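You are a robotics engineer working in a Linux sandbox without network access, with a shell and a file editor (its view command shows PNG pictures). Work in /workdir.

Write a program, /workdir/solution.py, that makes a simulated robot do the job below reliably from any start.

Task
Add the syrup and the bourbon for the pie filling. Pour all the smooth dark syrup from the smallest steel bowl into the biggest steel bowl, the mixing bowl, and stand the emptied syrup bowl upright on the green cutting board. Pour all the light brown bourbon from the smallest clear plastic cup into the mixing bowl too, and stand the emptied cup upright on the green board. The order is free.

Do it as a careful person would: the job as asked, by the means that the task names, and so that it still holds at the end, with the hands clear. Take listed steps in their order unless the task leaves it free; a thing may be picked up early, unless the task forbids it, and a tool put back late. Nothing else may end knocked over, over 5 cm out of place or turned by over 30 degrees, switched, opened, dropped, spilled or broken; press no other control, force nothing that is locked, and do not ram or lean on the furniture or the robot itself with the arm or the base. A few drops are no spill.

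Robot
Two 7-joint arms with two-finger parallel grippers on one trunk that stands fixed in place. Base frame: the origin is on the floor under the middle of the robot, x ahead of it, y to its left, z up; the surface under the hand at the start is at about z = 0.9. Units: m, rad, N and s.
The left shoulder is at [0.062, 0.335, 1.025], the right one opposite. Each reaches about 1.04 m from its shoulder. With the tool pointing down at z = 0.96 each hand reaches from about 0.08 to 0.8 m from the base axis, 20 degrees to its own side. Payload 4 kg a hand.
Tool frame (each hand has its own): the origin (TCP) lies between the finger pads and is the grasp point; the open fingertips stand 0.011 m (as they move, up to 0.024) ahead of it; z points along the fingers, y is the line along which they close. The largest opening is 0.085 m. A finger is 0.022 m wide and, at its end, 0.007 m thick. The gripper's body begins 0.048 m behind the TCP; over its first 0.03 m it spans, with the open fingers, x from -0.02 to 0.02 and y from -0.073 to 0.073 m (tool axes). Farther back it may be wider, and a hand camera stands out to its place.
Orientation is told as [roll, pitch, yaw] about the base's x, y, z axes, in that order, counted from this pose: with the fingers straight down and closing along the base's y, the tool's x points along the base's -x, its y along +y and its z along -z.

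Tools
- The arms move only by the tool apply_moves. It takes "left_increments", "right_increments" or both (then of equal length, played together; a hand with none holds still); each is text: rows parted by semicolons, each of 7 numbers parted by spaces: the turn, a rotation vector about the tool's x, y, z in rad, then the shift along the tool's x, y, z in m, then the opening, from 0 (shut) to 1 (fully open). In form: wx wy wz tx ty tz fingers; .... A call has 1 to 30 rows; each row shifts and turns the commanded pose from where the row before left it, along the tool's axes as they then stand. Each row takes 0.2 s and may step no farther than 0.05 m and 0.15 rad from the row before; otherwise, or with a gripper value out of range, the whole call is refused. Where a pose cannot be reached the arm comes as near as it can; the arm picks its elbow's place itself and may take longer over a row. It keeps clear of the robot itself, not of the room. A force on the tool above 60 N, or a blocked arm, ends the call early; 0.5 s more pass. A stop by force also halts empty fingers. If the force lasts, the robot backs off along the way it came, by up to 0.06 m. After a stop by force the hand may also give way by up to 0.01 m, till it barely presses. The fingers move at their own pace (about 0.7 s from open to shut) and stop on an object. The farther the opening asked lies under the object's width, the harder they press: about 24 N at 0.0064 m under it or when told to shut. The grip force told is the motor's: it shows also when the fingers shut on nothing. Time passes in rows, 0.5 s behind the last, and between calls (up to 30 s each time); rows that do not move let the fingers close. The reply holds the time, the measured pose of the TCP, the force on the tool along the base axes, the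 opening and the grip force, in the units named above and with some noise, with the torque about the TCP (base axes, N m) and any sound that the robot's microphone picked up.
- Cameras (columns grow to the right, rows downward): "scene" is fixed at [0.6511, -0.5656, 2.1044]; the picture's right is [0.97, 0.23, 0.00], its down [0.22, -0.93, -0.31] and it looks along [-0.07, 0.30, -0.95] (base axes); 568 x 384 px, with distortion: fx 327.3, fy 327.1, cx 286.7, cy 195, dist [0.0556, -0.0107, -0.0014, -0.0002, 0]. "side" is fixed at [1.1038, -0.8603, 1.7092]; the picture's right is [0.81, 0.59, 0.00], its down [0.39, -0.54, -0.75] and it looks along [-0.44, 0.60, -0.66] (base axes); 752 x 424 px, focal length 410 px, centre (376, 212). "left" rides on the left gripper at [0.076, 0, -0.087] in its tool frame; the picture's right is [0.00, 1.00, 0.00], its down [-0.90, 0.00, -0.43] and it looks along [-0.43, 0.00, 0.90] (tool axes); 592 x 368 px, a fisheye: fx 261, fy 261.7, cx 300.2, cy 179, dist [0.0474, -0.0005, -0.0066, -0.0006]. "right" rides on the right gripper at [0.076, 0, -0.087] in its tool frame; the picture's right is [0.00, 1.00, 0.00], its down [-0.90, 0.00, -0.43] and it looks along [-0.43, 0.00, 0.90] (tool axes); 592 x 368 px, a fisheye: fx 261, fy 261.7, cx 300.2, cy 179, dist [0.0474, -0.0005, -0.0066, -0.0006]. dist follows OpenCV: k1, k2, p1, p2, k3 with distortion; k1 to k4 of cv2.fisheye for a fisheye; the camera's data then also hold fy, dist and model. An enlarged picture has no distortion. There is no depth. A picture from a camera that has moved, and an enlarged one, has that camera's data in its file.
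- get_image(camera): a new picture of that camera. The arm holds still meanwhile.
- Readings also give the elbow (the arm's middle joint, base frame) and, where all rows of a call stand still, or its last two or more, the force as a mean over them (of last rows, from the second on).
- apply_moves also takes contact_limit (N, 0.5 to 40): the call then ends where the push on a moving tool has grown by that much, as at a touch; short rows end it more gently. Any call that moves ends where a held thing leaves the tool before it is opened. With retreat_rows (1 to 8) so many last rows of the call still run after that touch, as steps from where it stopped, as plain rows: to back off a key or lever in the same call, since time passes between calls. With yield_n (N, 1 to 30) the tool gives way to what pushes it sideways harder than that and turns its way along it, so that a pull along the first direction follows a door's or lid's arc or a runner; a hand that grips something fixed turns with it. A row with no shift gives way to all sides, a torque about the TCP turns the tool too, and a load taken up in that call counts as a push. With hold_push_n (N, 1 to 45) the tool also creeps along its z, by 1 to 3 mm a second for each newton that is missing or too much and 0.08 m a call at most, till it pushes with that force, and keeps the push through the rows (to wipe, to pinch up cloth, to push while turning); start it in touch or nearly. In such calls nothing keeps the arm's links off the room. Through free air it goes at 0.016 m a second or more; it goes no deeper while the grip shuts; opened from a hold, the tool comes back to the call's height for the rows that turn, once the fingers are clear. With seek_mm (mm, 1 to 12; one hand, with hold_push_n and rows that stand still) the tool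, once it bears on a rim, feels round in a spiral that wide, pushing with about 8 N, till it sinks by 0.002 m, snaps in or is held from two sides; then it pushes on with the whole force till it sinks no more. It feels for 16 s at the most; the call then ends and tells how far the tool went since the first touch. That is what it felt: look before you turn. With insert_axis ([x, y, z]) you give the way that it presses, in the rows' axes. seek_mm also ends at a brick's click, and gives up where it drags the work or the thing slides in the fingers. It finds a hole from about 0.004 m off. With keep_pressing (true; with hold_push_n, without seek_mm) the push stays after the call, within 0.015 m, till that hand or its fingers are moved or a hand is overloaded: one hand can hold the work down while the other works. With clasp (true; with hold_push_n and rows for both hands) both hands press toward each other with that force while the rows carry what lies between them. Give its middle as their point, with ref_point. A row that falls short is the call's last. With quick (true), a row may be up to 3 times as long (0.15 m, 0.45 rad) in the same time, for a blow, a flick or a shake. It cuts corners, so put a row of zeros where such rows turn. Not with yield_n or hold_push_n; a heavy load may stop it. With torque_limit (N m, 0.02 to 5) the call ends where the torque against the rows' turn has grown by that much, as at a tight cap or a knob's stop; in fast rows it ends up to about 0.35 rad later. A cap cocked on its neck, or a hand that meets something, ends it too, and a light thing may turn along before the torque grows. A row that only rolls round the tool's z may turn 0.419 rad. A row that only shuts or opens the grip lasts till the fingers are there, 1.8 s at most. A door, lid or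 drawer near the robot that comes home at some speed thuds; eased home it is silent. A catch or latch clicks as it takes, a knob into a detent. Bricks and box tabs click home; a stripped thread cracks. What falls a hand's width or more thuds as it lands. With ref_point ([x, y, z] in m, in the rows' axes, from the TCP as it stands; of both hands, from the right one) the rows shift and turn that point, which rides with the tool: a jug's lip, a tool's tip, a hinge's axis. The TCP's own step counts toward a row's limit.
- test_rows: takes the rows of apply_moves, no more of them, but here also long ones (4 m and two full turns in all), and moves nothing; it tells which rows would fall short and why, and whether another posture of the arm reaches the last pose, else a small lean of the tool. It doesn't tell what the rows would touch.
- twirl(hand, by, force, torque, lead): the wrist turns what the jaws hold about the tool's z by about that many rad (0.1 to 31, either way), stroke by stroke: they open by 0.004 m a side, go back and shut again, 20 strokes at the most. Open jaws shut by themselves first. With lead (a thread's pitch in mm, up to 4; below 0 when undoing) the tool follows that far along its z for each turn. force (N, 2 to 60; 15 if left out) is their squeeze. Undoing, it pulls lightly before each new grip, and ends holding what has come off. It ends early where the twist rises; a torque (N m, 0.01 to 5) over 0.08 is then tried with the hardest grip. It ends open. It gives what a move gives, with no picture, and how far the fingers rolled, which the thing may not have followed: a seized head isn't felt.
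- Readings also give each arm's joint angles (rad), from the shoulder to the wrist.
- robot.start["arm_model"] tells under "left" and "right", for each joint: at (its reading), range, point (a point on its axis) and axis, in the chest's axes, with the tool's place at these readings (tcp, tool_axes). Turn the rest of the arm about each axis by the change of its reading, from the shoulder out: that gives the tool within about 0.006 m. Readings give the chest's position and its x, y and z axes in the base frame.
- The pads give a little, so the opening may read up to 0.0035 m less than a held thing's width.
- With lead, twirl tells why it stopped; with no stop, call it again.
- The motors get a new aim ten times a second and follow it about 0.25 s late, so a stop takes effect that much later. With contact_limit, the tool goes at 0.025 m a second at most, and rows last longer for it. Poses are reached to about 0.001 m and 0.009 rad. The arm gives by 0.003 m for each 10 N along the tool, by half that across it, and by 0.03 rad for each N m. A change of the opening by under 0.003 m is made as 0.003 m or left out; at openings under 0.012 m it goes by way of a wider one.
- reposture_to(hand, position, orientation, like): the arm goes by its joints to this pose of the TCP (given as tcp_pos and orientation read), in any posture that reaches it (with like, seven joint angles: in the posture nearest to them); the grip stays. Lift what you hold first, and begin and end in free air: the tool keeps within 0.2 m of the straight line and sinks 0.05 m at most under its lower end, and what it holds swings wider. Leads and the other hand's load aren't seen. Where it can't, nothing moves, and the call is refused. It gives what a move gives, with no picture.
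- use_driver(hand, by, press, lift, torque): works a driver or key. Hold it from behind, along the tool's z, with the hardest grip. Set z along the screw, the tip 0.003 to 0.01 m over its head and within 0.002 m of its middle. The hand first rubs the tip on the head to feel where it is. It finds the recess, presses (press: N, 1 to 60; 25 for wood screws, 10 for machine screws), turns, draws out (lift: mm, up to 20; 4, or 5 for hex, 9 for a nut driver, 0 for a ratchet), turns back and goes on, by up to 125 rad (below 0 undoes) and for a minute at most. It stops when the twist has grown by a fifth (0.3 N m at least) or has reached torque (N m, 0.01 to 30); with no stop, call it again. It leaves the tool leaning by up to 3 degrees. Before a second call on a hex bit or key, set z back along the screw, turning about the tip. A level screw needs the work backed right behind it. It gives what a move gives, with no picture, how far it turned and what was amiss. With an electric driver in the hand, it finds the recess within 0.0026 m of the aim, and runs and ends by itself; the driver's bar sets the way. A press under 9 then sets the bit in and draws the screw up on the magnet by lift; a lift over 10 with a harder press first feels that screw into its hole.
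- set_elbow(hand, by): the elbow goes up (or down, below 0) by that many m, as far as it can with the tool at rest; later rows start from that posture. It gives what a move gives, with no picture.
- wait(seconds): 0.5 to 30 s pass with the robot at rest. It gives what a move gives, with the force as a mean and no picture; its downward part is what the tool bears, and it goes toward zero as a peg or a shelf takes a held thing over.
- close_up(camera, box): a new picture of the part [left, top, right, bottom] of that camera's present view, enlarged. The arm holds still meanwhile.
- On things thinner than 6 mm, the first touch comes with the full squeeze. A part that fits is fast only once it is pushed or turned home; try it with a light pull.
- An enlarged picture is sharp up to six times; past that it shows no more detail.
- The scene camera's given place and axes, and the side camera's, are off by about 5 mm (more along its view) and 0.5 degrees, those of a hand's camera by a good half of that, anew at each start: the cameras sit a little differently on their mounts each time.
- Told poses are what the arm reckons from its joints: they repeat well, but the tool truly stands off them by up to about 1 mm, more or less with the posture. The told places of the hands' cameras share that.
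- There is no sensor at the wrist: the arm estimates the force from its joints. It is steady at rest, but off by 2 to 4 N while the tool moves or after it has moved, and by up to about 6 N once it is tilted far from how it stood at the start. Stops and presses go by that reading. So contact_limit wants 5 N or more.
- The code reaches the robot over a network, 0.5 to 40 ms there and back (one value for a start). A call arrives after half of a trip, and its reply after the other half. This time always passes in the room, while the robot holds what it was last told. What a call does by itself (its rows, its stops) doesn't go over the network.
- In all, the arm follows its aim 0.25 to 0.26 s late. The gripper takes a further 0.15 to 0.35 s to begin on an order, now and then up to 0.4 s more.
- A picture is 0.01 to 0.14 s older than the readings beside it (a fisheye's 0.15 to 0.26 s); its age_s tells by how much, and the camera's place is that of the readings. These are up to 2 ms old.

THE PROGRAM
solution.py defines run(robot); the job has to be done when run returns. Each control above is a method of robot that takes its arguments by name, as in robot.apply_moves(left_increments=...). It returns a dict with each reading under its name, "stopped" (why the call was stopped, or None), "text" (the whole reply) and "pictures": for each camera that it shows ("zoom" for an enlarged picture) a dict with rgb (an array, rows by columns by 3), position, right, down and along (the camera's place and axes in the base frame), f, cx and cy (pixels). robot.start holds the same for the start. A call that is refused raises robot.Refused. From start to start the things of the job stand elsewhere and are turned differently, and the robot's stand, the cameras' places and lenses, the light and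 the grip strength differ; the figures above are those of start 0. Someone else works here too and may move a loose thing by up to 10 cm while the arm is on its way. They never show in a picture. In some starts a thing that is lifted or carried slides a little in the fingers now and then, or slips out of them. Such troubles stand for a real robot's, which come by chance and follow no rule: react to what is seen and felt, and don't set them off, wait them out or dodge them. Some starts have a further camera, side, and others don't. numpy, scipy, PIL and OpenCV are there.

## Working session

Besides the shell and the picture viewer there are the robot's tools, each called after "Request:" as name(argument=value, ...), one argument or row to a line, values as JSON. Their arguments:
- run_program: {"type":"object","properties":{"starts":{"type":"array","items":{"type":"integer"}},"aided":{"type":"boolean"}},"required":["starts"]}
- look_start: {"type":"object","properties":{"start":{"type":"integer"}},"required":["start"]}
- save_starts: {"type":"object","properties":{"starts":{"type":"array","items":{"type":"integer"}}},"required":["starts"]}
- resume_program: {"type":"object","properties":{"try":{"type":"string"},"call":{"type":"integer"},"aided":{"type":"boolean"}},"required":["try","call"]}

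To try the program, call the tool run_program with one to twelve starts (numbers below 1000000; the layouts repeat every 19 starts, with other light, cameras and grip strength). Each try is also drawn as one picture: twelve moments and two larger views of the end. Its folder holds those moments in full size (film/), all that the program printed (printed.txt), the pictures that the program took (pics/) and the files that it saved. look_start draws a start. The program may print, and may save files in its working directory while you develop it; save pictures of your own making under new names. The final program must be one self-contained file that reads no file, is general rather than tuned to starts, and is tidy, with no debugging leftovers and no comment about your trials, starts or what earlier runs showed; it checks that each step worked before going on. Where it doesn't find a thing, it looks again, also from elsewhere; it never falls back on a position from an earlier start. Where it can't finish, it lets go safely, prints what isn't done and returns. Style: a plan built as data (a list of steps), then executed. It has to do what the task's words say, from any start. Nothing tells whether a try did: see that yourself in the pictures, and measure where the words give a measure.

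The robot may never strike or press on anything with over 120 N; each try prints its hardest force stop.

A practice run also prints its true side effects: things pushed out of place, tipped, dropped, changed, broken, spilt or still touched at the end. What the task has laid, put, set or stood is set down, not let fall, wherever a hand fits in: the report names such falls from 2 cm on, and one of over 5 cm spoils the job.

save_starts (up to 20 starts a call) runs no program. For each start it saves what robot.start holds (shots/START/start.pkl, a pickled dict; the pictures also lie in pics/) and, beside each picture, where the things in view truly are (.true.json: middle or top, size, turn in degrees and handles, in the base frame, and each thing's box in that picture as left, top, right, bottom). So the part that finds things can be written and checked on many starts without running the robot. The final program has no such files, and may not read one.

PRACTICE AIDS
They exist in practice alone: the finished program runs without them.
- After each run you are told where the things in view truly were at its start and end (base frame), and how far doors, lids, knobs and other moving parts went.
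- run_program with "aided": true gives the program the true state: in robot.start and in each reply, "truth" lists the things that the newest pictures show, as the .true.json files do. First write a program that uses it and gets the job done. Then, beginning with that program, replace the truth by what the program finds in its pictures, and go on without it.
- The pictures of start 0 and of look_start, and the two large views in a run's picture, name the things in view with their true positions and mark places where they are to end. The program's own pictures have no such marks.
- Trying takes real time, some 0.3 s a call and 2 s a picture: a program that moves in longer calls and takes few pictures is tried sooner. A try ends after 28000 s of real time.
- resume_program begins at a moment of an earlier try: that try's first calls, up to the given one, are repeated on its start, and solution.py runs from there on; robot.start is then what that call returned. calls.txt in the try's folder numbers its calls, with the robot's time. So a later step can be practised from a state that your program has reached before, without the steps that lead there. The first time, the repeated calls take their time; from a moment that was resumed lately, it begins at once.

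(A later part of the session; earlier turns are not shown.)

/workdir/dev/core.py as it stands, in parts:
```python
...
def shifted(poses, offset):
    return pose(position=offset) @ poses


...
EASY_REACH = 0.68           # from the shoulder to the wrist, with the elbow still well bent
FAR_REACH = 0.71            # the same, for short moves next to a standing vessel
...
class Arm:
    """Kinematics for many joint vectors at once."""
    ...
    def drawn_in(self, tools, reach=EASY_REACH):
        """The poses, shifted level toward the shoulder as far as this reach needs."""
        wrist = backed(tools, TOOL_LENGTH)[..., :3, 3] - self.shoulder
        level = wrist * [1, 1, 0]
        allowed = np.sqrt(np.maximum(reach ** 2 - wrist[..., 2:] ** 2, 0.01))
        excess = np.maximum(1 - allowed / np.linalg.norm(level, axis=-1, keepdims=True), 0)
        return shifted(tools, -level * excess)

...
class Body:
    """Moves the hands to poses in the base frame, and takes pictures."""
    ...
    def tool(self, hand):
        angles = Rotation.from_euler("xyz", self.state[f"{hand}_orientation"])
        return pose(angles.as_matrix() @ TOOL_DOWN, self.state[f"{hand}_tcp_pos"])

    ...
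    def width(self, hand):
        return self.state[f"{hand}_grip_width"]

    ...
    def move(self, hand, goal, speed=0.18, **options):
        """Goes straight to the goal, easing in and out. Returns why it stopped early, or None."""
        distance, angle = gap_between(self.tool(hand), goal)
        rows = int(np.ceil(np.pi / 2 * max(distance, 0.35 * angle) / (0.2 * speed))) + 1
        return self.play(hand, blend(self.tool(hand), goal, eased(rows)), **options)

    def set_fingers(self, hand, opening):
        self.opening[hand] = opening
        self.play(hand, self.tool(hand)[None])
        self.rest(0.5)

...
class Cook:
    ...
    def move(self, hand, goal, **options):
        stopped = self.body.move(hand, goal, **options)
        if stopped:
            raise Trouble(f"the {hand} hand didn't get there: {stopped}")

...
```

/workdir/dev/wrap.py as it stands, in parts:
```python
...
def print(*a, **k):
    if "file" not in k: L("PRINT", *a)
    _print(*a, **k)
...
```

Request:
run_program(
  starts=[111,2003,2004,2005,2006,2007,2008,2009,2010,2011,2012,2013],
  aided=false,
)

```text
start 111: the program ran to its end; ended at 201 s after 115 calls; force stops 0; side effects: none; picture: runs/026_start111/film.png
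truly, at the start (base frame, m): syrup bowl middle [0.801, 0.197, 0.924], turned 47.0 degrees; mixing bowl middle [0.575, -0.298, 0.969], turned 90.0 degrees; green cutting board top [0.517, -0.464, 0.914], turned 90.0 degrees; portion cup middle [0.98, -0.231, 0.923], turned -37.0 degrees; side towel middle [0.325, 0.251, 0.919], its own corners [[0.239, 0.133, 0.932], [0.277, 0.148, 0.925], [0.358, 0.146, 0.932], [0.352, 0.141, 0.927]], 15% lying open; chocolate chip bowl middle [0.488, 0.304, 0.929], turned 90.0 degrees; pecan bowl middle [0.57, 0.145, 0.926], turned 90.0 degrees; egg bowl middle [0.458, -0.08, 0.929], turned 90.0 degrees; egg yolk middle [0.446, -0.1, 0.909]; egg yolk middle [0.447, -0.059, 0.909]; egg yolk middle [0.482, -0.08, 0.909]
truly, at the end (base frame, m): syrup bowl middle [0.352, -0.424, 0.939], turned 7.0 degrees; mixing bowl middle [0.575, -0.298, 0.969], turned 90.0 degrees; green cutting board top [0.517, -0.464, 0.914], turned 90.0 degrees; portion cup middle [0.348, -0.247, 0.938], turned -94.0 degrees; balloon whisk middle [0.529, -0.583, 0.942], turned -2.0 degrees; rubber spatula middle [0.522, -0.699, 0.92], turned 2.0 degrees
The job is done.

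start 2003: the program ran to its end; ended at 209 s after 117 calls; force stops 0; side effects: none; picture: runs/026_start2003/film.png
truly, at the start (base frame, m): syrup bowl middle [0.808, 0.216, 0.924], turned -104.0 degrees; mixing bowl middle [0.525, -0.298, 0.969], turned 90.0 degrees; green cutting board top [0.467, -0.464, 0.914], turned 90.0 degrees; portion cup middle [0.783, -0.082, 0.923], turned -60.0 degrees; chocolate chip bowl middle [0.438, 0.304, 0.929], turned 90.0 degrees; side towel middle [0.275, 0.251, 0.919], its own corners [[0.189, 0.133, 0.932], [0.226, 0.148, 0.925], [0.308, 0.146, 0.932], [0.302, 0.142, 0.927]], 15% lying open; pecan bowl middle [0.52, 0.145, 0.926], turned 90.0 degrees; egg bowl middle [0.408, -0.08, 0.929], turned 90.0 degrees; egg yolk middle [0.396, -0.1, 0.909]; egg yolk middle [0.397, -0.059, 0.909]; egg yolk middle [0.432, -0.08, 0.909]
truly, at the end (base frame, m): syrup bowl middle [0.326, -0.461, 0.939], turned 162.0 degrees; mixing bowl middle [0.525, -0.298, 0.969], turned 90.0 degrees; green cutting board top [0.467, -0.464, 0.914], turned 90.0 degrees; portion cup middle [0.303, -0.242, 0.938], turned 176.0 degrees; balloon whisk middle [0.479, -0.583, 0.942], turned -2.0 degrees; rubber spatula middle [0.472, -0.699, 0.92], turned 2.0 degrees
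The job is done.

start 2004: the program ran to its end; ended at 211 s after 116 calls; force stops 0; side effects: none; picture: runs/026_start2004/film.png
truly, at the start (base frame, m): syrup bowl middle [0.717, 0.318, 0.924], turned -36.0 degrees; mixing bowl middle [0.475, -0.298, 0.969], turned 90.0 degrees; green cutting board top [0.417, -0.464, 0.914], turned 90.0 degrees; portion cup middle [0.785, -0.081, 0.923], turned 12.0 degrees; chocolate chip bowl middle [0.388, 0.304, 0.929], turned 90.0 degrees; pecan bowl middle [0.47, 0.145, 0.926], turned 90.0 degrees; side towel middle [0.225, 0.251, 0.919], its own corners [[0.139, 0.133, 0.932], [0.177, 0.148, 0.925], [0.258, 0.146, 0.932], [0.252, 0.142, 0.927]], 15% lying open; egg bowl middle [0.358, -0.08, 0.929], turned 90.0 degrees; egg yolk middle [0.346, -0.1, 0.909]; egg yolk middle [0.382, -0.08, 0.909]; egg yolk middle [0.347, -0.059, 0.909]; butter cup middle [0.613, 0.013, 0.938], turned 90.0 degrees; sugar cup middle [0.51, -0.048, 0.938], turned 90.0 degrees
truly, at the end (base frame, m): syrup bowl middle [0.234, -0.24, 0.939], turned -166.0 degrees; mixing bowl middle [0.475, -0.298, 0.969], turned 90.0 degrees; green cutting board top [0.417, -0.464, 0.914], turned 90.0 degrees; portion cup middle [0.255, -0.447, 0.938], turned 6.0 degrees; balloon whisk middle [0.429, -0.583, 0.942], turned -2.0 degrees; rubber spatula middle [0.422, -0.699, 0.92], turned 2.0 degrees; pastry shell middle [0.467, -0.987, 0.927], turned 90.0 degrees; tart dish middle [0.467, -0.987, 0.922], turned 90.0 degrees
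The job is done.

start 2005: the program ran to its end; ended at 226 s after 130 calls; force stops 0; side effects: none; picture: runs/026_start2005/film.png
truly, at the start (base frame, m): syrup bowl middle [0.756, 0.299, 0.924], turned 135.0 degrees; mixing bowl middle [0.525, -0.248, 0.969], turned 90.0 degrees; green cutting board top [0.467, -0.414, 0.914], turned 90.0 degrees; portion cup middle [0.957, -0.044, 0.923], turned -10.0 degrees; egg bowl middle [0.408, -0.03, 0.929], turned 90.0 degrees; egg yolk middle [0.397, -0.009, 0.909]; egg yolk middle [0.432, -0.03, 0.909]; egg yolk middle [0.396, -0.05, 0.909]; pecan bowl middle [0.52, 0.195, 0.926], turned 90.0 degrees; sugar cup middle [0.56, 0.002, 0.938], turned 90.0 degrees; side towel middle [0.275, 0.301, 0.919], its own corners [[0.189, 0.183, 0.932], [0.227, 0.198, 0.925], [0.308, 0.196, 0.932], [0.302, 0.192, 0.927]], 15% lying open; chocolate chip bowl middle [0.438, 0.354, 0.929], turned 90.0 degrees; cutting board middle [0.467, -0.414, 0.908], turned 92.0 degrees
truly, at the end (base frame, m): syrup bowl middle [0.326, -0.416, 0.939], turned 27.0 degrees; mixing bowl middle [0.525, -0.248, 0.969], turned 90.0 degrees; green cutting board top [0.467, -0.414, 0.914], turned 90.0 degrees; portion cup middle [0.298, -0.203, 0.938], turned -5.0 degrees; balloon whisk middle [0.479, -0.533, 0.942], turned -2.0 degrees; rubber spatula middle [0.472, -0.649, 0.92], turned 2.0 degrees; pastry shell middle [0.517, -0.937, 0.927], turned 90.0 degrees; tart dish middle [0.517, -0.937, 0.922], turned 90.0 degrees
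Trouble in the step 'stand the bourbon cup on the board': the left hand didn't get there: the arm fell short.
Trouble in getting clear: the left hand didn't get there: the arm fell short.
Trouble in getting clear: the left hand didn't get there: the arm fell short.
Trouble in getting clear: the left hand didn't get there: the arm fell short.
The job is done.

start 2006: the program ran to its end; ended at 381 s after 381 calls; force stops 0; side effects: spilled 4 ml or g; syrup bowl was dropped, not set down; something was spilt; picture: runs/026_start2006/film.png
truly, at the start (base frame, m): syrup bowl middle [0.738, 0.265, 0.924], turned -73.0 degrees; mixing bowl middle [0.525, -0.298, 0.969], turned 90.0 degrees; green cutting board top [0.467, -0.464, 0.914], turned 90.0 degrees; portion cup middle [0.939, -0.098, 0.923], turned -48.0 degrees; chocolate chip bowl middle [0.438, 0.304, 0.929], turned 90.0 degrees; side towel middle [0.275, 0.251, 0.919], its own corners [[0.189, 0.133, 0.932], [0.227, 0.148, 0.925], [0.308, 0.146, 0.932], [0.302, 0.141, 0.927]], 15% lying open; pecan bowl middle [0.52, 0.145, 0.926], turned 90.0 degrees; egg bowl middle [0.408, -0.08, 0.929], turned 90.0 degrees; egg yolk middle [0.396, -0.1, 0.909]; egg yolk middle [0.397, -0.059, 0.909]; egg yolk middle [0.432, -0.08, 0.909]
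truly, at the end (base frame, m): syrup bowl middle [0.47, -0.285, 0.954], turned -143.0 degrees; mixing bowl middle [0.525, -0.298, 0.969], turned 91.0 degrees; green cutting board top [0.467, -0.464, 0.914], turned 90.0 degrees; portion cup middle [0.304, -0.252, 0.938], turned -130.0 degrees; balloon whisk middle [0.479, -0.583, 0.942], turned -2.0 degrees; rubber spatula middle [0.471, -0.699, 0.92], turned 1.0 degrees
Trouble in the step 'pour the syrup into the mixing bowl': the left hand didn't get there: stopped in row 7 (left hand): the held thing left the tool; the commanded pose is now the measured one.
The syrup bowl fell from the fingers.
Trouble in the step 'pick up the syrup bowl': the syrup bowl is out of reach.
Trouble in the step 'pick up the syrup bowl': the syrup bowl is out of reach.
Trouble in the step 'pick up the syrup bowl': the syrup bowl is out of reach.
Trouble in the step 'pick up the syrup bowl': the syrup bowl is out of reach.
Trouble in the step 'pick up the syrup bowl': the syrup bowl is out of reach.
Not done: pick up the syrup bowl.
Not done: pour the syrup into the mixing bowl.
Not done: stand the syrup bowl on the board.
Not done: see the empty syrup bowl on the board.
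Perhaps not all poured: the syrup bowl fell while full and may have spilt.

start 2007: the program ran to its end; ended at 259 s after 159 calls; force stops 0; side effects: spilled 64 ml or g; something was spilt; picture: runs/026_start2007/film.png
truly, at the start (base frame, m): syrup bowl middle [0.834, 0.28, 0.924], turned -33.0 degrees; mixing bowl middle [0.525, -0.198, 0.969], turned 90.0 degrees; green cutting board top [0.467, -0.364, 0.914], turned 90.0 degrees; portion cup middle [0.997, -0.172, 0.923], turned -143.0 degrees; chocolate chip bowl middle [0.438, 0.404, 0.929], turned 90.0 degrees; side towel middle [0.275, 0.351, 0.919], its own corners [[0.189, 0.233, 0.932], [0.227, 0.248, 0.925], [0.308, 0.246, 0.932], [0.302, 0.241, 0.927]], 15% lying open; pecan bowl middle [0.52, 0.245, 0.926], turned 90.0 degrees; egg yolk middle [0.397, 0.041, 0.909]; egg bowl middle [0.408, 0.02, 0.929], turned 90.0 degrees; egg yolk middle [0.432, 0.02, 0.909]; sugar cup middle [0.56, 0.052, 0.938], turned 90.0 degrees; egg yolk middle [0.396, 0.0, 0.909]; butter cup middle [0.663, 0.113, 0.938], turned 90.0 degrees; cutting board middle [0.467, -0.364, 0.908], turned 92.0 degrees; non-slip mat middle [0.514, -0.335, 0.901], turned 91.0 degrees; balloon whisk middle [0.479, -0.483, 0.942], turned -2.0 degrees
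truly, at the end (base frame, m): syrup bowl middle [0.307, -0.317, 0.939], turned -29.0 degrees; mixing bowl middle [0.525, -0.198, 0.969], turned 90.0 degrees; portion cup middle [0.319, -0.127, 0.938], turned -157.0 degrees; rubber spatula middle [0.472, -0.599, 0.92], turned 2.0 degrees; balloon whisk middle [0.479, -0.483, 0.942], turned -2.0 degrees; pastry shell middle [0.517, -0.887, 0.927], turned 90.0 degrees; tart dish middle [0.517, -0.887, 0.922], turned 90.0 degrees; sheet pan middle [0.517, -0.905, 0.913], turned 87.0 degrees
Trouble in the step 'pick up the syrup bowl': the left hand didn't get there: stopped in row 24 (left hand): the held thing left the tool; the commanded pose is now the measured one.
The syrup bowl fell from the fingers.
Perhaps not all poured: the syrup bowl fell while full and may have spilt.

start 2008: the program ran to its end; ended at 210 s after 119 calls; force stops 0; side effects: none; picture: runs/026_start2008/film.png
truly, at the start (base frame, m): syrup bowl middle [0.874, 0.175, 0.924], turned 141.0 degrees; mixing bowl middle [0.525, -0.298, 0.969], turned 90.0 degrees; green cutting board top [0.467, -0.464, 0.914], turned 90.0 degrees; portion cup middle [0.855, -0.253, 0.923], turned 20.0 degrees; chocolate chip bowl middle [0.438, 0.304, 0.929], turned 90.0 degrees; side towel middle [0.275, 0.251, 0.919], its own corners [[0.189, 0.133, 0.932], [0.227, 0.148, 0.925], [0.308, 0.146, 0.932], [0.302, 0.142, 0.927]], 15% lying open; pecan bowl middle [0.52, 0.145, 0.926], turned 90.0 degrees; egg bowl middle [0.408, -0.08, 0.929], turned 90.0 degrees; egg yolk middle [0.396, -0.1, 0.909]; egg yolk middle [0.397, -0.059, 0.909]; egg yolk middle [0.432, -0.08, 0.909]
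truly, at the end (base frame, m): syrup bowl middle [0.338, -0.462, 0.939], turned 50.0 degrees; mixing bowl middle [0.525, -0.298, 0.969], turned 90.0 degrees; green cutting board top [0.467, -0.464, 0.914], turned 90.0 degrees; portion cup middle [0.305, -0.248, 0.938], turned -41.0 degrees; balloon whisk middle [0.479, -0.583, 0.942], turned -2.0 degrees; rubber spatula middle [0.472, -0.699, 0.92], turned 2.0 degrees
The job is done.

start 2009: the program ran to its end; ended at 204 s after 115 calls; force stops 0; side effects: none; picture: runs/026_start2009/film.png
truly, at the start (base frame, m): syrup bowl middle [0.881, 0.215, 0.924], turned 115.0 degrees; mixing bowl middle [0.475, -0.248, 0.969], turned 90.0 degrees; green cutting board top [0.417, -0.414, 0.914], turned 90.0 degrees; portion cup middle [0.853, 0.047, 0.923], turned 22.0 degrees; egg bowl middle [0.358, -0.03, 0.929], turned 90.0 degrees; egg yolk middle [0.346, -0.05, 0.909]; egg yolk middle [0.382, -0.03, 0.909]; egg yolk middle [0.347, -0.009, 0.909]; chocolate chip bowl middle [0.388, 0.354, 0.929], turned 90.0 degrees; sugar cup middle [0.51, 0.002, 0.938], turned 90.0 degrees; side towel middle [0.225, 0.301, 0.919], its own corners [[0.139, 0.183, 0.932], [0.177, 0.198, 0.925], [0.258, 0.196, 0.932], [0.252, 0.191, 0.927]], 15% lying open; cutting board middle [0.417, -0.414, 0.908], turned 92.0 degrees
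truly, at the end (base frame, m): syrup bowl middle [0.241, -0.218, 0.939], turned -14.0 degrees; mixing bowl middle [0.475, -0.248, 0.969], turned 90.0 degrees; green cutting board top [0.417, -0.414, 0.914], turned 90.0 degrees; portion cup middle [0.252, -0.439, 0.938], turned -48.0 degrees; rubber spatula middle [0.422, -0.649, 0.92], turned 2.0 degrees; balloon whisk middle [0.429, -0.533, 0.942], turned -2.0 degrees; pastry shell middle [0.467, -0.937, 0.927], turned 90.0 degrees; tart dish middle [0.467, -0.937, 0.922], turned 90.0 degrees; sheet pan middle [0.467, -0.955, 0.913], turned 87.0 degrees
The job is done.

start 2010: the program ran to its end; ended at 207 s after 118 calls; force stops 0; side effects: none; picture: runs/026_start2010/film.png
truly, at the start (base frame, m): syrup bowl middle [0.834, 0.293, 0.924], turned 102.0 degrees; mixing bowl middle [0.475, -0.298, 0.969], turned 90.0 degrees; green cutting board top [0.417, -0.464, 0.914], turned 90.0 degrees; portion cup middle [0.899, -0.206, 0.923], turned 147.0 degrees; chocolate chip bowl middle [0.388, 0.304, 0.929], turned 90.0 degrees; side towel middle [0.225, 0.251, 0.919], its own corners [[0.139, 0.133, 0.932], [0.177, 0.148, 0.925], [0.258, 0.146, 0.932], [0.252, 0.142, 0.927]], 15% lying open; pecan bowl middle [0.47, 0.145, 0.926], turned 90.0 degrees; egg bowl middle [0.358, -0.08, 0.929], turned 90.0 degrees; egg yolk middle [0.346, -0.1, 0.909]; egg yolk middle [0.382, -0.08, 0.909]; egg yolk middle [0.347, -0.059, 0.909]; sugar cup middle [0.51, -0.048, 0.938], turned 90.0 degrees; butter cup middle [0.613, 0.013, 0.938], turned 90.0 degrees
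truly, at the end (base frame, m): syrup bowl middle [0.224, -0.248, 0.939], turned -39.0 degrees; mixing bowl middle [0.475, -0.298, 0.969], turned 90.0 degrees; green cutting board top [0.417, -0.464, 0.914], turned 90.0 degrees; portion cup middle [0.26, -0.438, 0.938], turned -155.0 degrees; balloon whisk middle [0.429, -0.583, 0.942], turned -2.0 degrees; rubber spatula middle [0.422, -0.699, 0.92], turned 2.0 degrees; pastry shell middle [0.467, -0.987, 0.927], turned 90.0 degrees; tart dish middle [0.467, -0.987, 0.922], turned 90.0 degrees
The job is done.

start 2011: the program ran to its end; ended at 201 s after 119 calls; force stops 0; side effects: none; picture: runs/026_start2011/film.png
truly, at the start (base frame, m): syrup bowl middle [0.801, 0.197, 0.924], turned 47.0 degrees; mixing bowl middle [0.575, -0.298, 0.969], turned 90.0 degrees; green cutting board top [0.517, -0.464, 0.914], turned 90.0 degrees; portion cup middle [0.98, -0.231, 0.923], turned -37.0 degrees; side towel middle [0.325, 0.251, 0.919], its own corners [[0.239, 0.133, 0.932], [0.277, 0.148, 0.925], [0.358, 0.146, 0.932], [0.352, 0.142, 0.927]], 15% lying open; chocolate chip bowl middle [0.488, 0.304, 0.929], turned 90.0 degrees; pecan bowl middle [0.57, 0.145, 0.926], turned 90.0 degrees; egg bowl middle [0.458, -0.08, 0.929], turned 90.0 degrees; egg yolk middle [0.446, -0.1, 0.909]; egg yolk middle [0.447, -0.059, 0.909]; egg yolk middle [0.482, -0.08, 0.909]
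truly, at the end (base frame, m): syrup bowl middle [0.349, -0.39, 0.939], turned 7.0 degrees; mixing bowl middle [0.575, -0.298, 0.969], turned 90.0 degrees; green cutting board top [0.517, -0.464, 0.914], turned 90.0 degrees; portion cup middle [0.345, -0.244, 0.938], turned -92.0 degrees; balloon whisk middle [0.529, -0.583, 0.942], turned -2.0 degrees; rubber spatula middle [0.522, -0.699, 0.92], turned 2.0 degrees
The job is done.

start 2012: the program ran to its end; ended at 206 s after 124 calls; force stops 0; side effects: none; picture: runs/026_start2012/film.png
truly, at the start (base frame, m): syrup bowl middle [0.83, 0.231, 0.924], turned 25.0 degrees; mixing bowl middle [0.475, -0.298, 0.969], turned 90.0 degrees; green cutting board top [0.417, -0.464, 0.914], turned 90.0 degrees; portion cup middle [0.932, -0.086, 0.923], turned 176.0 degrees; chocolate chip bowl middle [0.388, 0.304, 0.929], turned 90.0 degrees; side towel middle [0.225, 0.251, 0.919], its own corners [[0.139, 0.133, 0.932], [0.176, 0.148, 0.925], [0.258, 0.146, 0.932], [0.252, 0.142, 0.927]], 15% lying open; pecan bowl middle [0.47, 0.145, 0.926], turned 90.0 degrees; egg bowl middle [0.358, -0.08, 0.929], turned 90.0 degrees; egg yolk middle [0.346, -0.1, 0.909]; egg yolk middle [0.382, -0.08, 0.909]; egg yolk middle [0.347, -0.059, 0.909]; sugar cup middle [0.51, -0.048, 0.938], turned 90.0 degrees; butter cup middle [0.613, 0.013, 0.938], turned 90.0 degrees
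truly, at the end (base frame, m): syrup bowl middle [0.239, -0.238, 0.939], turned -103.0 degrees; mixing bowl middle [0.475, -0.298, 0.969], turned 90.0 degrees; green cutting board top [0.417, -0.464, 0.914], turned 90.0 degrees; portion cup middle [0.262, -0.402, 0.938], turned -132.0 degrees; balloon whisk middle [0.429, -0.583, 0.942], turned -2.0 degrees; rubber spatula middle [0.422, -0.699, 0.92], turned 2.0 degrees; pastry shell middle [0.467, -0.987, 0.927], turned 90.0 degrees; tart dish middle [0.467, -0.987, 0.922], turned 90.0 degrees
The job is done.

start 2013: the program ran to its end; ended at 207 s after 116 calls; force stops 0; side effects: none; picture: runs/026_start2013/film.png
truly, at the start (base frame, m): syrup bowl middle [0.91, 0.201, 0.924], turned 87.0 degrees; mixing bowl middle [0.525, -0.248, 0.969], turned 90.0 degrees; green cutting board top [0.467, -0.414, 0.914], turned 90.0 degrees; portion cup middle [0.869, -0.336, 0.923], turned -116.0 degrees; chocolate chip bowl middle [0.438, 0.354, 0.929], turned 90.0 degrees; side towel middle [0.275, 0.301, 0.919], its own corners [[0.189, 0.183, 0.932], [0.226, 0.198, 0.925], [0.308, 0.196, 0.932], [0.302, 0.192, 0.927]], 15% lying open; pecan bowl middle [0.52, 0.195, 0.926], turned 90.0 degrees; egg bowl middle [0.408, -0.03, 0.929], turned 90.0 degrees; egg yolk middle [0.396, -0.05, 0.909]; egg yolk middle [0.397, -0.009, 0.909]; egg yolk middle [0.432, -0.03, 0.909]; sugar cup middle [0.56, 0.002, 0.938], turned 90.0 degrees; butter cup middle [0.663, 0.063, 0.938], turned 90.0 degrees
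truly, at the end (base frame, m): syrup bowl middle [0.331, -0.417, 0.939], turned -8.0 degrees; mixing bowl middle [0.525, -0.248, 0.969], turned 90.0 degrees; green cutting board top [0.467, -0.414, 0.914], turned 90.0 degrees; portion cup middle [0.297, -0.197, 0.938], turned -167.0 degrees; balloon whisk middle [0.479, -0.533, 0.942], turned -2.0 degrees; rubber spatula middle [0.472, -0.649, 0.92], turned 2.0 degrees; pastry shell middle [0.517, -0.937, 0.927], turned 90.0 degrees; tart dish middle [0.517, -0.937, 0.922], turned 90.0 degrees
The job is done.
```

View /workdir/runs/026_start2006/film.png

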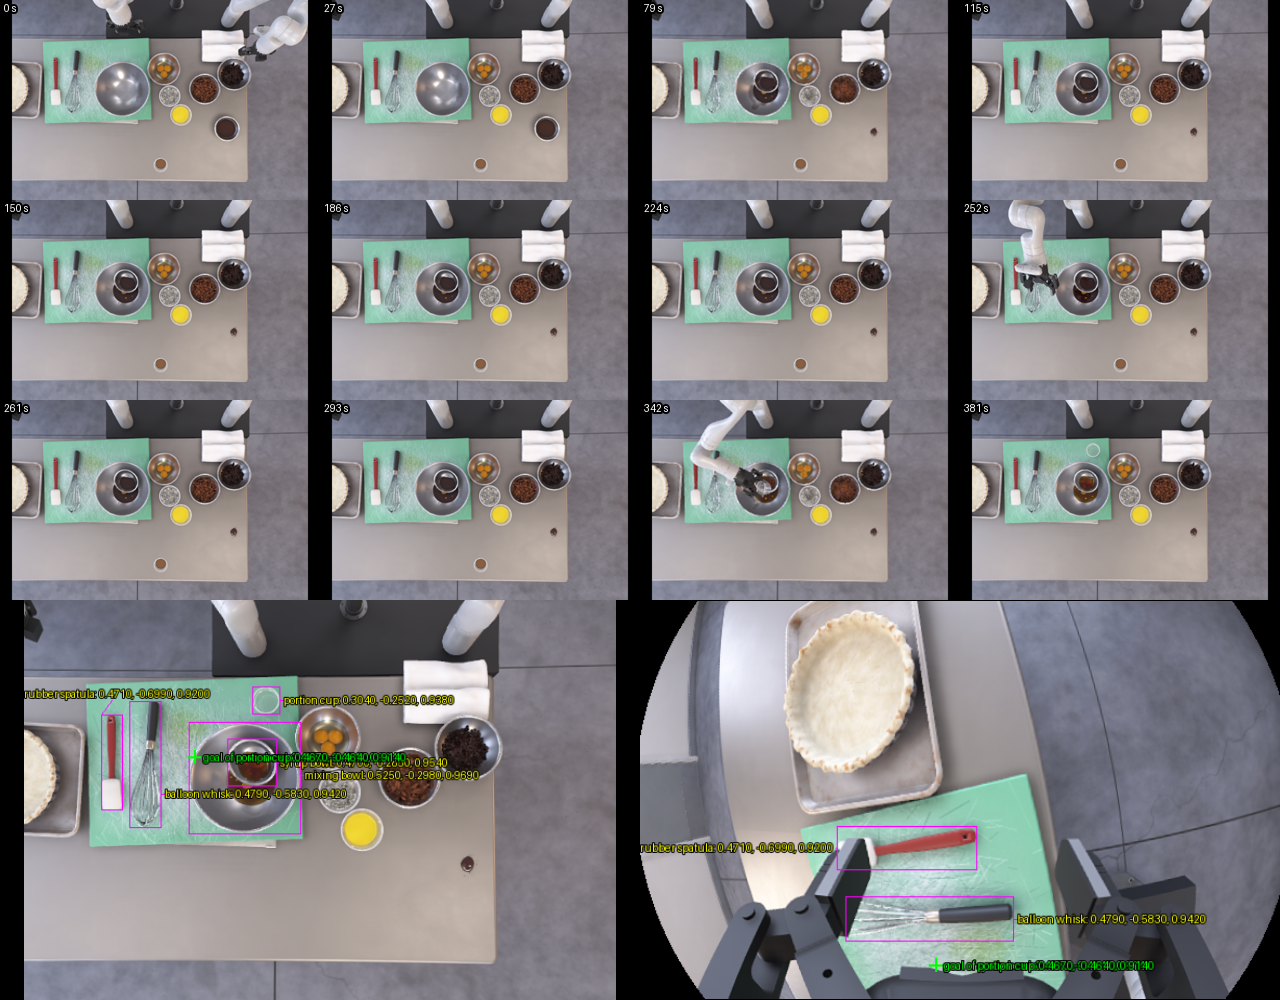

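```bash
cd /workdir; for s in 2006 2007; do echo $s; sed -n 18,48p runs/026_start$s/calls.txt | cut -c1-140 | tr '\n' ';'; echo; ls runs/026_start$s/pics | grep png | head -42 | tail -26| tr '\n' ' '; echo; done; sed -n 60,130p dev/wrap.py; cat dev/t_slide.py
```

```text
2006
18 27.5 s reposture_to;19 27.5 s get_image;20 27.6 s close_up;21 27.8 s get_image;22 36.9 s reposture_to;23 38.6 s apply_moves;24 39.7 s wait;25 39.7 s get_image;26 40.9 s close_up;27 43.5 s apply_moves;28 43.5 s close_up;29 44.5 s apply_moves;30 48.4 s apply_moves;31 48.5 s close_up;32 49.6 s apply_moves;33 50.7 s wait;34 53.1 s apply_moves;35 58.7 s apply_moves;36 58.7 s close_up;37 58.9 s close_up;38 65.8 s apply_moves;39 67.5 s apply_moves;40 69.0 s wait;41 70.1 s apply_moves;42 71.2 s wait;43 72.5 s apply_moves;44 78.9 s reposture_to;45 80.1 s reposture_to;46 81.3 s reposture_to;47 81.3 s get_image;48 81.5 s close_up;
019_zoom.png 021_scene.png 022_zoom.png 023_scene.png 028_scene.png 029_zoom.png 031_zoom.png 035_zoom.png 041_zoom.png 042_zoom.png 055_scene.png 056_zoom.png 057_scene.png 058_zoom.png 059_zoom.png 060_zoom.png 061_zoom.png 062_side.png 063_zoom.png 064_zoom.png 065_zoom.png 066_zoom.png 070_left.png 071_zoom.png 072_zoom.png 073_zoom.png 
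2007
18 25.4 s close_up;19 25.6 s get_image;20 34.1 s reposture_to;21 35.8 s apply_moves;22 36.9 s wait;23 36.9 s get_image;24 38.0 s close_up;25 40.6 s apply_moves;26 40.6 s close_up;27 41.6 s apply_moves;28 45.6 s apply_moves;29 45.6 s close_up;30 47.0 s apply_moves;31 48.0 s wait;32 50.3 s apply_moves;33 55.3 s apply_moves;34 56.8 s wait;35 58.1 s apply_moves;36 59.2 s wait;37 60.5 s apply_moves;38 65.5 s reposture_to;39 65.5 s get_image;40 65.7 s close_up;41 65.8 s get_image;42 67.1 s close_up;43 67.1 s get_image;44 68.4 s close_up;45 68.4 s get_image;46 68.5 s close_up;47 68.7 s get_image;48 75.3 s reposture_to;
018_zoom.png 019_scene.png 020_zoom.png 021_scene.png 026_scene.png 027_zoom.png 029_zoom.png 033_zoom.png 045_scene.png 046_zoom.png 047_scene.png 048_zoom.png 049_scene.png 050_zoom.png 051_scene.png 052_zoom.png 053_scene.png 058_scene.png 059_zoom.png 061_zoom.png 065_zoom.png 072_zoom.png 073_zoom.png 076_zoom.png 077_zoom.png 083_zoom.png 
def _way(kind):
    def after(r, self, vessel, *a, **k):
        if _sys._getframe(2).f_code.co_name != "choose_grip": L("way", kind, "cost %.1f" % r.cost, "q", np.round(r.last_joints, 2).tolist(), *(np.round(np.degrees(r.stops[1:])) if kind == "pour" else [np.round(r.stops[2][:3, 3], 3), np.round(r.stops[2][:3, 2], 2)]))
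    return after
_wrap(Planner, "pour", _way("pour")); _wrap(Planner, "stand", _way("stand"))
_wrap(Cook, "choose_grip", lambda r, self, v: L("grip", v.name, r[0], v.grips.index(r[1]), "cost %.1f" % r[2].cost, np.round(r[2].stops[2][:3, 2], 2), np.round(r[2].first_joints, 2).tolist()))
_wrap(Cook, "__init__", lambda r, self, robot: _S.update(cook=self))
def _clutter(r, self, *a):
    L("board", _S["n"], "slim", len(self.slim), "bulky", len(self.bulky), "corners", np.round(self.corners[:, :2], 3).tolist())
    _pickle.dump(dict(corners=self.corners, slim=self.slim[::3], bulky=self.bulky[::3], rims={v.name: m for v, m in self.rims.items()}, others=self.others, err=dict(self.body.errors), n=_S["n"]), open("d_%03d_board.pkl" % _S["n"], "wb"))
_wrap(Kitchen, "scan_board", _clutter)
_cu = Body.close_up
def _close_up(self, camera, points):
    p = _cu(self, camera, points)
    if _sys._getframe(1).f_code.co_name == "scan_board": _save("boardpic", picture=p)
    _S["last"] = p
    return p
Body.close_up = _close_up
def _fingers(r, self, hand, opening):
    L("fingers", _S["n"], hand, opening, "w", self.width(hand), "force", self.state[hand + "_grip_force"], "tcp", self.state[hand + "_tcp_pos"], [(n, t["centre"], t["tilt"]) for n, t in _S["truth"].items() if n in ("syrup bowl", "portion cup") and np.linalg.norm(self.tool(hand)[:3, 3] - t["centre"]) < 0.12])
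    near = [n for n, t in _S["truth"].items() if n in ("syrup bowl", "portion cup") and np.linalg.norm(self.tool(hand)[:3, 3] - t["centre"]) < 0.1]
    _S["holding"] = near[0] if opening < 0.2 + 0.6 * (near == ["portion cup"]) and near else None
_wrap(Body, "set_fingers", _fingers)
_wrap(Kitchen, "note_others", lambda r, self: L("others", [(np.round(m[:2], 3).tolist(), round(float(x), 3)) for m, x in self.others]))
_wrap(Planner, "allows", lambda r, *a, **k: r or L("NOT ALLOWED"))
_play = Body.play
def _play2(self, hand, path, **o):
    q0 = self.joints(hand); r = _play(self, hand, path, **o)
    if len(path) > 3:
        pred = self.arms[hand].follow(q0, path[None])[0][0, -1]; q = self.joints(hand)
        if np.abs(q - pred).max() > 0.12: L("drift", _S["n"], hand, np.round(q0, 2).tolist(), "->", np.round(q, 2).tolist(), "pred", np.round(pred, 2).tolist())
        _S.setdefault("plays", []).append((hand, q0, path, q, r)); _pickle.dump(_S["plays"], open("plays.pkl", "wb"))
    return r
Body.play = _play2
_wrap(Body, "raise_elbow", lambda r, self, hand, by: L("elbow", hand, by, np.round(self.joints(hand), 2).tolist(), self.state[hand + "_elbow"]))
_wrap(Body, "__init__", lambda r, self, robot: L("hand camera errors", {k: mm(v) for k, v in self.errors.items()}, "cameras", list(self.cameras)))
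_print = print
def print(*a, **k):
    if "file" not in k: L("PRINT", *a)
    _print(*a, **k)
_run = run
def run(robot):
    t0 = _time.time()
    try: _run(_Proxy(robot))
    finally: L("end; real %.0f s, cpu %.0f s" % (_time.time() - t0, _time.process_time()), _S["times"])
import glob,pickle,re,numpy as np
from core import *
for run in sorted(glob.glob('../runs/01[89]_*')+glob.glob('../runs/02[1-9]_*')):
    log=open(run+'/log.txt').read(); o=[]; ref=None
    for f in sorted(glob.glob(run+'/d_*_held.pkl')):
        d=pickle.load(open(f,'rb'))
        if d['vessel']!='syrup bowl' or not d['true']: continue
        n=int(f.split('/')[-1][2:5]); w=re.search(r'held %d syrup bowl score \S+ w \(?([0-9.]+)'%n,log).group(1)
        inv=np.linalg.inv(d['tool']); c=inv[:3]@[*d['true']['centre'],1]
        if ref is None: ref=(inv@d['frame'])[:3]@[0,0,-.0235,1]
        s=(c-ref)*1e3; o.append('(%d,%d|%.1f)'%(s[0],s[2],float(w)*1e3))
    if any(np.hypot(*map(int,re.findall(r'-?\d+',x)[:2]))>7.5 for x in o) or 'left the tool' in log: print(run[8:],*o,'OUT' if 'left the tool' in log else '')
```

```bash
cd /workdir/dev; python t_slide.py; cd ..; python - <<'E'
import cv2,numpy as np
fs=['runs/026_start2006/pics/035_zoom.png','runs/026_start2006/pics/041_zoom.png','runs/026_start2007/pics/033_zoom.png','runs/026_start2007/pics/072_zoom.png','runs/025_start111/pics/033_zoom.png','runs/024_start100/pics/038_zoom.png']
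ims=[cv2.resize(cv2.imread(n),(560,380)) for n in fs]
cv2.imwrite('/tmp/a.png',np.vstack([np.hstack(ims[i:i+2]) for i in (0,2,4)]))
E
grep -h "fingers .* 0.0 w" runs/0{18,19,21,22,23}*/log.txt | awk '{print $7,$9}' | sort | tr '\n' ';'
```

```text
018_start13 (-1,7|4.9) (-2,11|3.2) (0,9|3.2) (-2,11|3.2) (-14,24|3.2) OUT
018_start14 (3,2|5.2) (2,8|4.8) (2,7|4.8) (4,6|4.8) (4,5|4.8) (2,12|3.0) 
018_start15 (2,2|4.8) (0,8|3.2) (1,7|3.2) (1,7|3.2) (-4,13|2.9) 
019_start34 (3,2|5.3) (3,3|5.3) (5,2|4.3) (5,4|4.3) (4,7|4.0) 
019_start36 (2,4|5.0) (2,7|4.7) (3,5|4.7) (3,5|4.7) (3,5|4.7) (3,5|4.7) (1,10|3.2) (-4,15|2.9) 
021_start30 (3,3|5.2) (4,7|4.8) (5,5|4.8) (5,5|4.8) (5,4|4.8) 
022_start39 (2,6|3.6) (-3,14|3.2) (-3,14|3.2) (-1,11|2.8) (-9,18|3.2) (11,4|4.3) (11,4|4.3) OUT
022_start44 (3,1|5.9) (0,9|5.3) (0,9|5.3) (1,7|5.3) (1,8|5.3) (1,7|5.3) 
0.0043 21.3;0.0043 30.0;0.0044 33.6;0.0048 21.3;0.0048 23.7;0.0048 37.7;0.0048 37.7;0.0049 35.4;0.0051 20.6;0.0051 20.9;0.0051 22.1;0.0051 27.6;0.0051 27.7;0.0052 28.1;0.0052 31.1;0.0052 37.6;0.0052 37.6;0.0053 24.7;0.0053 26.1;0.0053 30.7;0.0053 33.7;0.0053 34.8;0.0053 35.0;0.0053 35.5;0.0055 19.9;0.0055 21.3;0.0055 24.0;0.0055 32.9;0.0056 20.6;0.0056 28.1;0.0056 36.2;0.0056 36.4;0.0056 36.5;0.0056 36.6;0.0056 38.8;0.0057 25.6;0.0058 29.9;0.0058 32.2;0.0058 34.6;0.0059 25.6;0.006 20.0;0.006 30.9;0.0061 29.7;0.0061 38.9;Traceback (most recent call last):
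  File "/workdir/dev/t_slide.py", line 4, in <module>
    log=open(run+'/log.txt').read(); o=[]; ref=None
        ~~~~^^^^^^^^^^^^^^^^
FileNotFoundError: [Errno 2] No such file or directory: '../runs/024_start100/log.txt'
```

View /tmp/a.png

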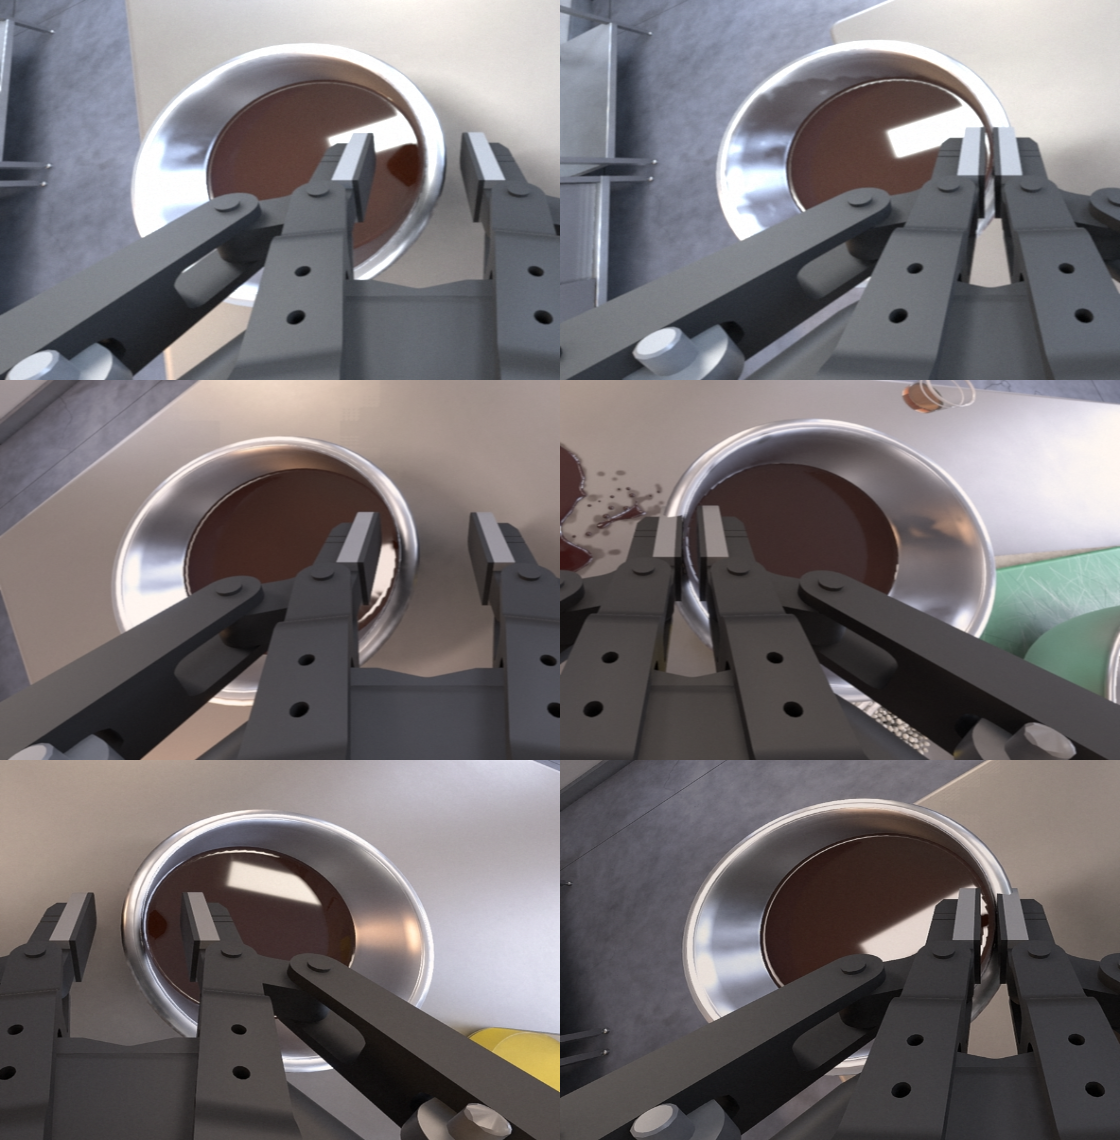

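```bash
cd /workdir; cp solution.py /tmp/solution_v2.py; rm -rf dev_bak4; cp -r dev dev_bak4; cat dev/build.sh; grep -n "fingers\|held\|call " runs/018_start13/log.txt | cut -c1-220 | head -24; grep -n "fingers\|held\|call " runs/022_start39/log.txt | cut -c1-220 | head -24
cat > dev/diag.py <<'E'

DEEPER = %s
def run(robot):
    b = Body.__new__(Body); b.robot, b.state = robot, robot.start; b.opening = dict(left=0.35, right=1.0)
    arm = Arm.__new__(Arm); arm.shoulder = np.array([0.062, 0.335, 1.025]); h = "left"
    def show(tag):
        r = robot.get_image(camera=h); t = [t for t in r["truth"] if t["name"] == "syrup bowl"]
        T = b.tool(h)
        if t: print(tag, "t %%.1f z %%.3f w %%.1f F %%.1f" %% (b.state["t"], T[2, 3], b.width(h) * 1e3, b.state["left_grip_force"]), np.round((np.linalg.inv(T) @ [*t[0]["centre"], 1])[:3] * 1e3, 1), t[0]["tilt"], b.state.get("stopped"))
        else: print(tag, "unseen", b.state["t"], b.width(h))
    show("start")
    if DEEPER:
        T = b.tool(h); down = -Z + T[:3, 1] * T[2, 1]; down /= np.linalg.norm(down)
        b.move(h, shifted(T, DEEPER * down), speed=0.05); show("deeper")
    b.set_fingers(h, 0.0); show("shut")
    T = b.tool(h)
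    for rise, reach in ((0.04, FAR_REACH), (0.157, EASY_REACH)):
        b.move(h, arm.drawn_in(shifted(T, rise * Z), reach), speed=0.04); show("up")
    for k in range(8):
        if b.width(h) < 0.002: break
        b.move(h, shifted(b.tool(h), (0.1 if k %% 2 else -0.1) * Y), speed=0.08); show("side")
E
python - <<'E'
open('/workdir/solution.py','w').write(open('/workdir/dev/core.py').read()+open('/workdir/dev/diag.py').read()%0)
E
```

```text
#!/bin/bash
cd /workdir/dev; cat p1_geometry.py p2_vision.py p3_planning.py p4_body.py p5_job.py > core.py
if [ "$1" = final ]; then cp core.py ../solution.py; else cat core.py wrap.py > ../solution.py; fi
python3 -c "import ast;ast.parse(open('../solution.py').read())"
12:  35.5 fingers 21 left 0.35 w 0.0299 force 0.0 tcp [0.7558, 0.1381, 1.1697] []
18:  46.6 fingers 30 left 0.0 w 0.0052 force 37.6 tcp [0.8337, 0.1195, 0.9528] [('syrup bowl', [0.871, 0.167, 0.925], 1)]
19:  53.4   call 32 apply_moves stopped in row 21 (left hand): the held thing left the tool; the commanded pose is now the measured one [('heard', 'thud')]
20:  53.4 PRINT Trouble in the step 'pick up the syrup bowl': the left hand didn't get there: stopped in row 21 (left hand): the held thing left the tool; the commanded pose is now the measured one.
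21:  54.9 PRINT The syrup bowl fell from the fingers; some of its liquid may be spilt.
22:  57.2 fingers 35 left 0.35 w 0.0299 force 0.0 tcp [0.8336, 0.1196, 1.0987] []
29:  78.7 fingers 48 left 0.35 w 0.0299 force 0.1 tcp [0.7382, 0.1639, 1.17] []
35:  90.1 fingers 57 left 0.0 w 0.0061 force 38.9 tcp [0.7992, 0.0867, 0.9505] [('syrup bowl', [0.856, 0.112, 0.927], 6)]
36:  97.9 held 60 syrup bowl score 0.73 w 0.0049 lean exp 0 est 2 true 2 exp-true [-1.1, 5.2, 6.9] est-true [5.0, -3.4, -2.8] brown 0.34 gap 13 mm 2 deg
39: 107.3 held 64 syrup bowl score 0.64 w 0.0032 lean exp 0 est 1 true 1 exp-true [1.2, -3.2, -0.4] est-true [1.6, -4.5, -1.0] brown 0.29 gap 1 mm 1 deg
41: 123.3 held 69 syrup bowl score 0.68 w 0.0032 lean exp 112 est 112 true 111 exp-true [-1.4, -3.7, 2.5] est-true [0.6, -4.3, 2.4] brown 0.01 gap 3 mm 1 deg
42: 129.5 held 71 syrup bowl score 0.64 w 0.0032 lean exp 0 est 1 true 1 exp-true [0.9, -2.9, -0.3] est-true [1.5, -4.5, -1.1] brown 0.07 gap 2 mm 0 deg
48: 137.2 held 78 syrup bowl score 0.45 w 0.0032 lean exp 0 est 7 true 9 exp-true [1.6, -1.7, 19.2] est-true [1.3, -1.8, 16.7] brown 0.02 gap 7 mm 7 deg
49: 141.9   call 80 apply_moves stopped in row 15 (left hand): the held thing left the tool; the commanded pose is now the measured one []
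50: 144.2 fingers 82 left 0.35 w 0.0299 force 0.1 tcp [0.2886, -0.4244, 0.9655] [('syrup bowl', [0.367, -0.474, 0.939], 0)]
58: 168.5 fingers 97 right 1.0 w 0.0853 force 0.1 tcp [0.7884, -0.2645, 1.1698] []
63: 180.0 fingers 106 right 0.74 w 0.0667 force 11.5 tcp [0.8579, -0.2518, 0.9363] [('portion cup', [0.855, -0.252, 0.923], 0)]
64: 187.9 held 109 bourbon cup score 0.68 w 0.0667 lean exp 0 est 3 true 0 exp-true [1.9, 0.2, -0.6] est-true [-0.3, 0.3, 7.3] brown 0.40 gap 8 mm 4 deg
68: 196.8 held 114 bourbon cup score 0.63 w 0.0667 lean exp 0 est 7 true 0 exp-true [-0.1, -2.5, 0.0] est-true [-0.6, 0.8, 7.4] brown 0.39 gap 8 mm 7 deg
70: 212.6 held 119 bourbon cup score 0.47 w 0.0664 lean exp 112 est 112 true 110 exp-true [2.1, 0.6, -2.3] est-true [-2.2, -6.1, -2.7] brown 0.00 gap 8 mm 1 deg
71: 218.9 held 121 bourbon cup score 0.53 w 0.0664 lean exp 0 est 1 true 2 exp-true [0.9, -3.0, 0.3] est-true [0.5, -0.3, 7.2] brown 0.00 gap 8 mm 1 deg
77: 226.6 held 128 bourbon cup score 0.62 w 0.0664 lean exp 0 est 3 true 2 exp-true [2.2, -2.2, 0.8] est-true [0.4, -0.2, 8.0] brown 0.00 gap 8 mm 3 deg
78: 230.8   call 130 apply_moves stopped in row 11 (right hand): touch []
79: 233.0 fingers 132 right 1.0 w 0.0853 force 0.0 tcp [0.3163, -0.2393, 0.9521] [('portion cup', [0.314, -0.237, 0.938], 0)]
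13:  32.0 fingers 20 left 0.35 w 0.0295 force 0.0 tcp [0.7406, 0.1977, 1.1699] []
18:  43.2 fingers 29 left 0.0 w 0.0052 force 31.1 tcp [0.8453, 0.1675, 0.9525] [('syrup bowl', [0.895, 0.205, 0.925], 1)]
19:  50.9 held 32 syrup bowl score 0.77 w (0.0036, 29.1) lean exp 0 est 2 true 1 exp-true [-4.5, 4.1, 4.1] est-true [-1.7, 2.2, 1.9] brown 0.39 gap 3 mm 2 deg
23:  60.9 held 36 syrup bowl score 0.74 w (0.0032, 28.3) lean exp 0 est 0 true 2 exp-true [-4.7, 5.8, 13.5] est-true [0.3, 4.0, -1.9] brown 0.42 gap 16 mm 0 deg
26:  63.3 held 39 syrup bowl score 0.73 w (0.0032, 28.7) lean exp 0 est 1 true 2 exp-true [1.7, 3.7, -2.1] est-true [3.4, 2.7, -3.3] brown 0.43 gap 2 mm 1 deg
28:  79.2 held 44 syrup bowl score 0.67 w (0.0028, 28.0) lean exp 112 est 113 true 111 exp-true [-6.1, -0.1, 1.1] est-true [3.9, 6.8, -1.7] brown 0.00 gap 13 mm 4 deg
29:  85.5 held 46 syrup bowl score 0.57 w (0.0032, 28.0) lean exp 3 est 4 true 4 exp-true [-1.1, 2.1, 17.0] est-true [-5.2, 9.4, 25.1] brown 0.00 gap 9 mm 8 deg
35:  93.6   call 52 apply_moves stopped in row 11 (left hand): the held thing left the tool; the commanded pose is now the measured one []
36:  93.6 PRINT Trouble in the step 'stand the syrup bowl on the board': the left hand didn't get there: stopped in row 11 (left hand): the held thing left the tool; the commanded pose is now the measured one.
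37:  95.1 PRINT The syrup bowl fell from the fingers; some of its liquid may be spilt.
38:  97.3 fingers 55 left 0.35 w 0.03 force 0.1 tcp [0.2801, -0.3729, 1.0157] [('syrup bowl', [0.337, -0.417, 0.939], 0)]
45: 123.9 fingers 70 left 0.35 w 0.03 force 0.1 tcp [0.2942, -0.3129, 1.1697] []
51: 134.7 fingers 79 left 0.0 w 0.0043 force 30.0 tcp [0.2858, -0.3763, 0.966] [('syrup bowl', [0.332, -0.416, 0.939], 1)]
52: 142.0 held 82 syrup bowl score 0.70 w (0.0043, 30.7) lean exp 0 est 1 true 1 exp-true [4.1, 0.2, -0.1] est-true [3.2, -1.4, -2.0] brown 0.00 gap 4 mm 1 deg
58: 147.5 held 89 syrup bowl score 0.73 w (0.0043, 29.9) lean exp 0 est 1 true 1 exp-true [4.4, -0.4, -0.5] est-true [3.5, -1.9, -2.3] brown 0.00 gap 3 mm 1 deg
59: 152.6   call 91 apply_moves stopped in row 16 (left hand): touch []
60: 155.0 fingers 93 left 0.35 w 0.03 force 0.0 tcp [0.2942, -0.3665, 0.9657] [('syrup bowl', [0.336, -0.411, 0.939], 0)]
69: 179.6 fingers 109 right 1.0 w 0.0853 force 0.2 tcp [0.6925, -0.0479, 1.1696] []
74: 192.0 fingers 118 right 0.74 w 0.0664 force 13.7 tcp [0.8179, 0.0207, 0.9353] [('portion cup', [0.816, 0.022, 0.923], 0)]
75: 201.1 held 121 bourbon cup score 0.65 w (0.0664, 13.7) lean exp 0 est 4 true 0 exp-true [-0.7, -1.1, -0.4] est-true [2.4, -0.9, 1.9] brown 0.41 gap 3 mm 4 deg
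79: 209.2 held 125 bourbon cup score 0.67 w (0.0664, 13.4) lean exp 1 est 4 true 1 exp-true [-1.1, -2.0, -0.7] est-true [-0.7, 1.5, 0.6] brown 0.41 gap 3 mm 4 deg
82: 211.3 held 128 bourbon cup score 0.66 w (0.0664, 13.4) lean exp 0 est 3 true 0 exp-true [-1.3, -2.3, -0.4] est-true [-1.2, 1.2, 2.2] brown 0.39 gap 4 mm 3 deg
84: 227.2 held 133 bourbon cup score 0.34 w (0.0664, 13.6) lean exp 112 est 111 true 112 exp-true [-1.2, -1.8, 1.9] est-true [-0.7, 0.3, -1.3] brown 0.00 gap 4 mm 0 deg
85: 233.5 held 135 bourbon cup score 0.57 w (0.0664, 10.7) lean exp 1 est 1 true 1 exp-true [-0.4, -1.0, -0.8] est-true [-0.5, 0.1, 1.6] brown 0.00 gap 3 mm 1 deg
```

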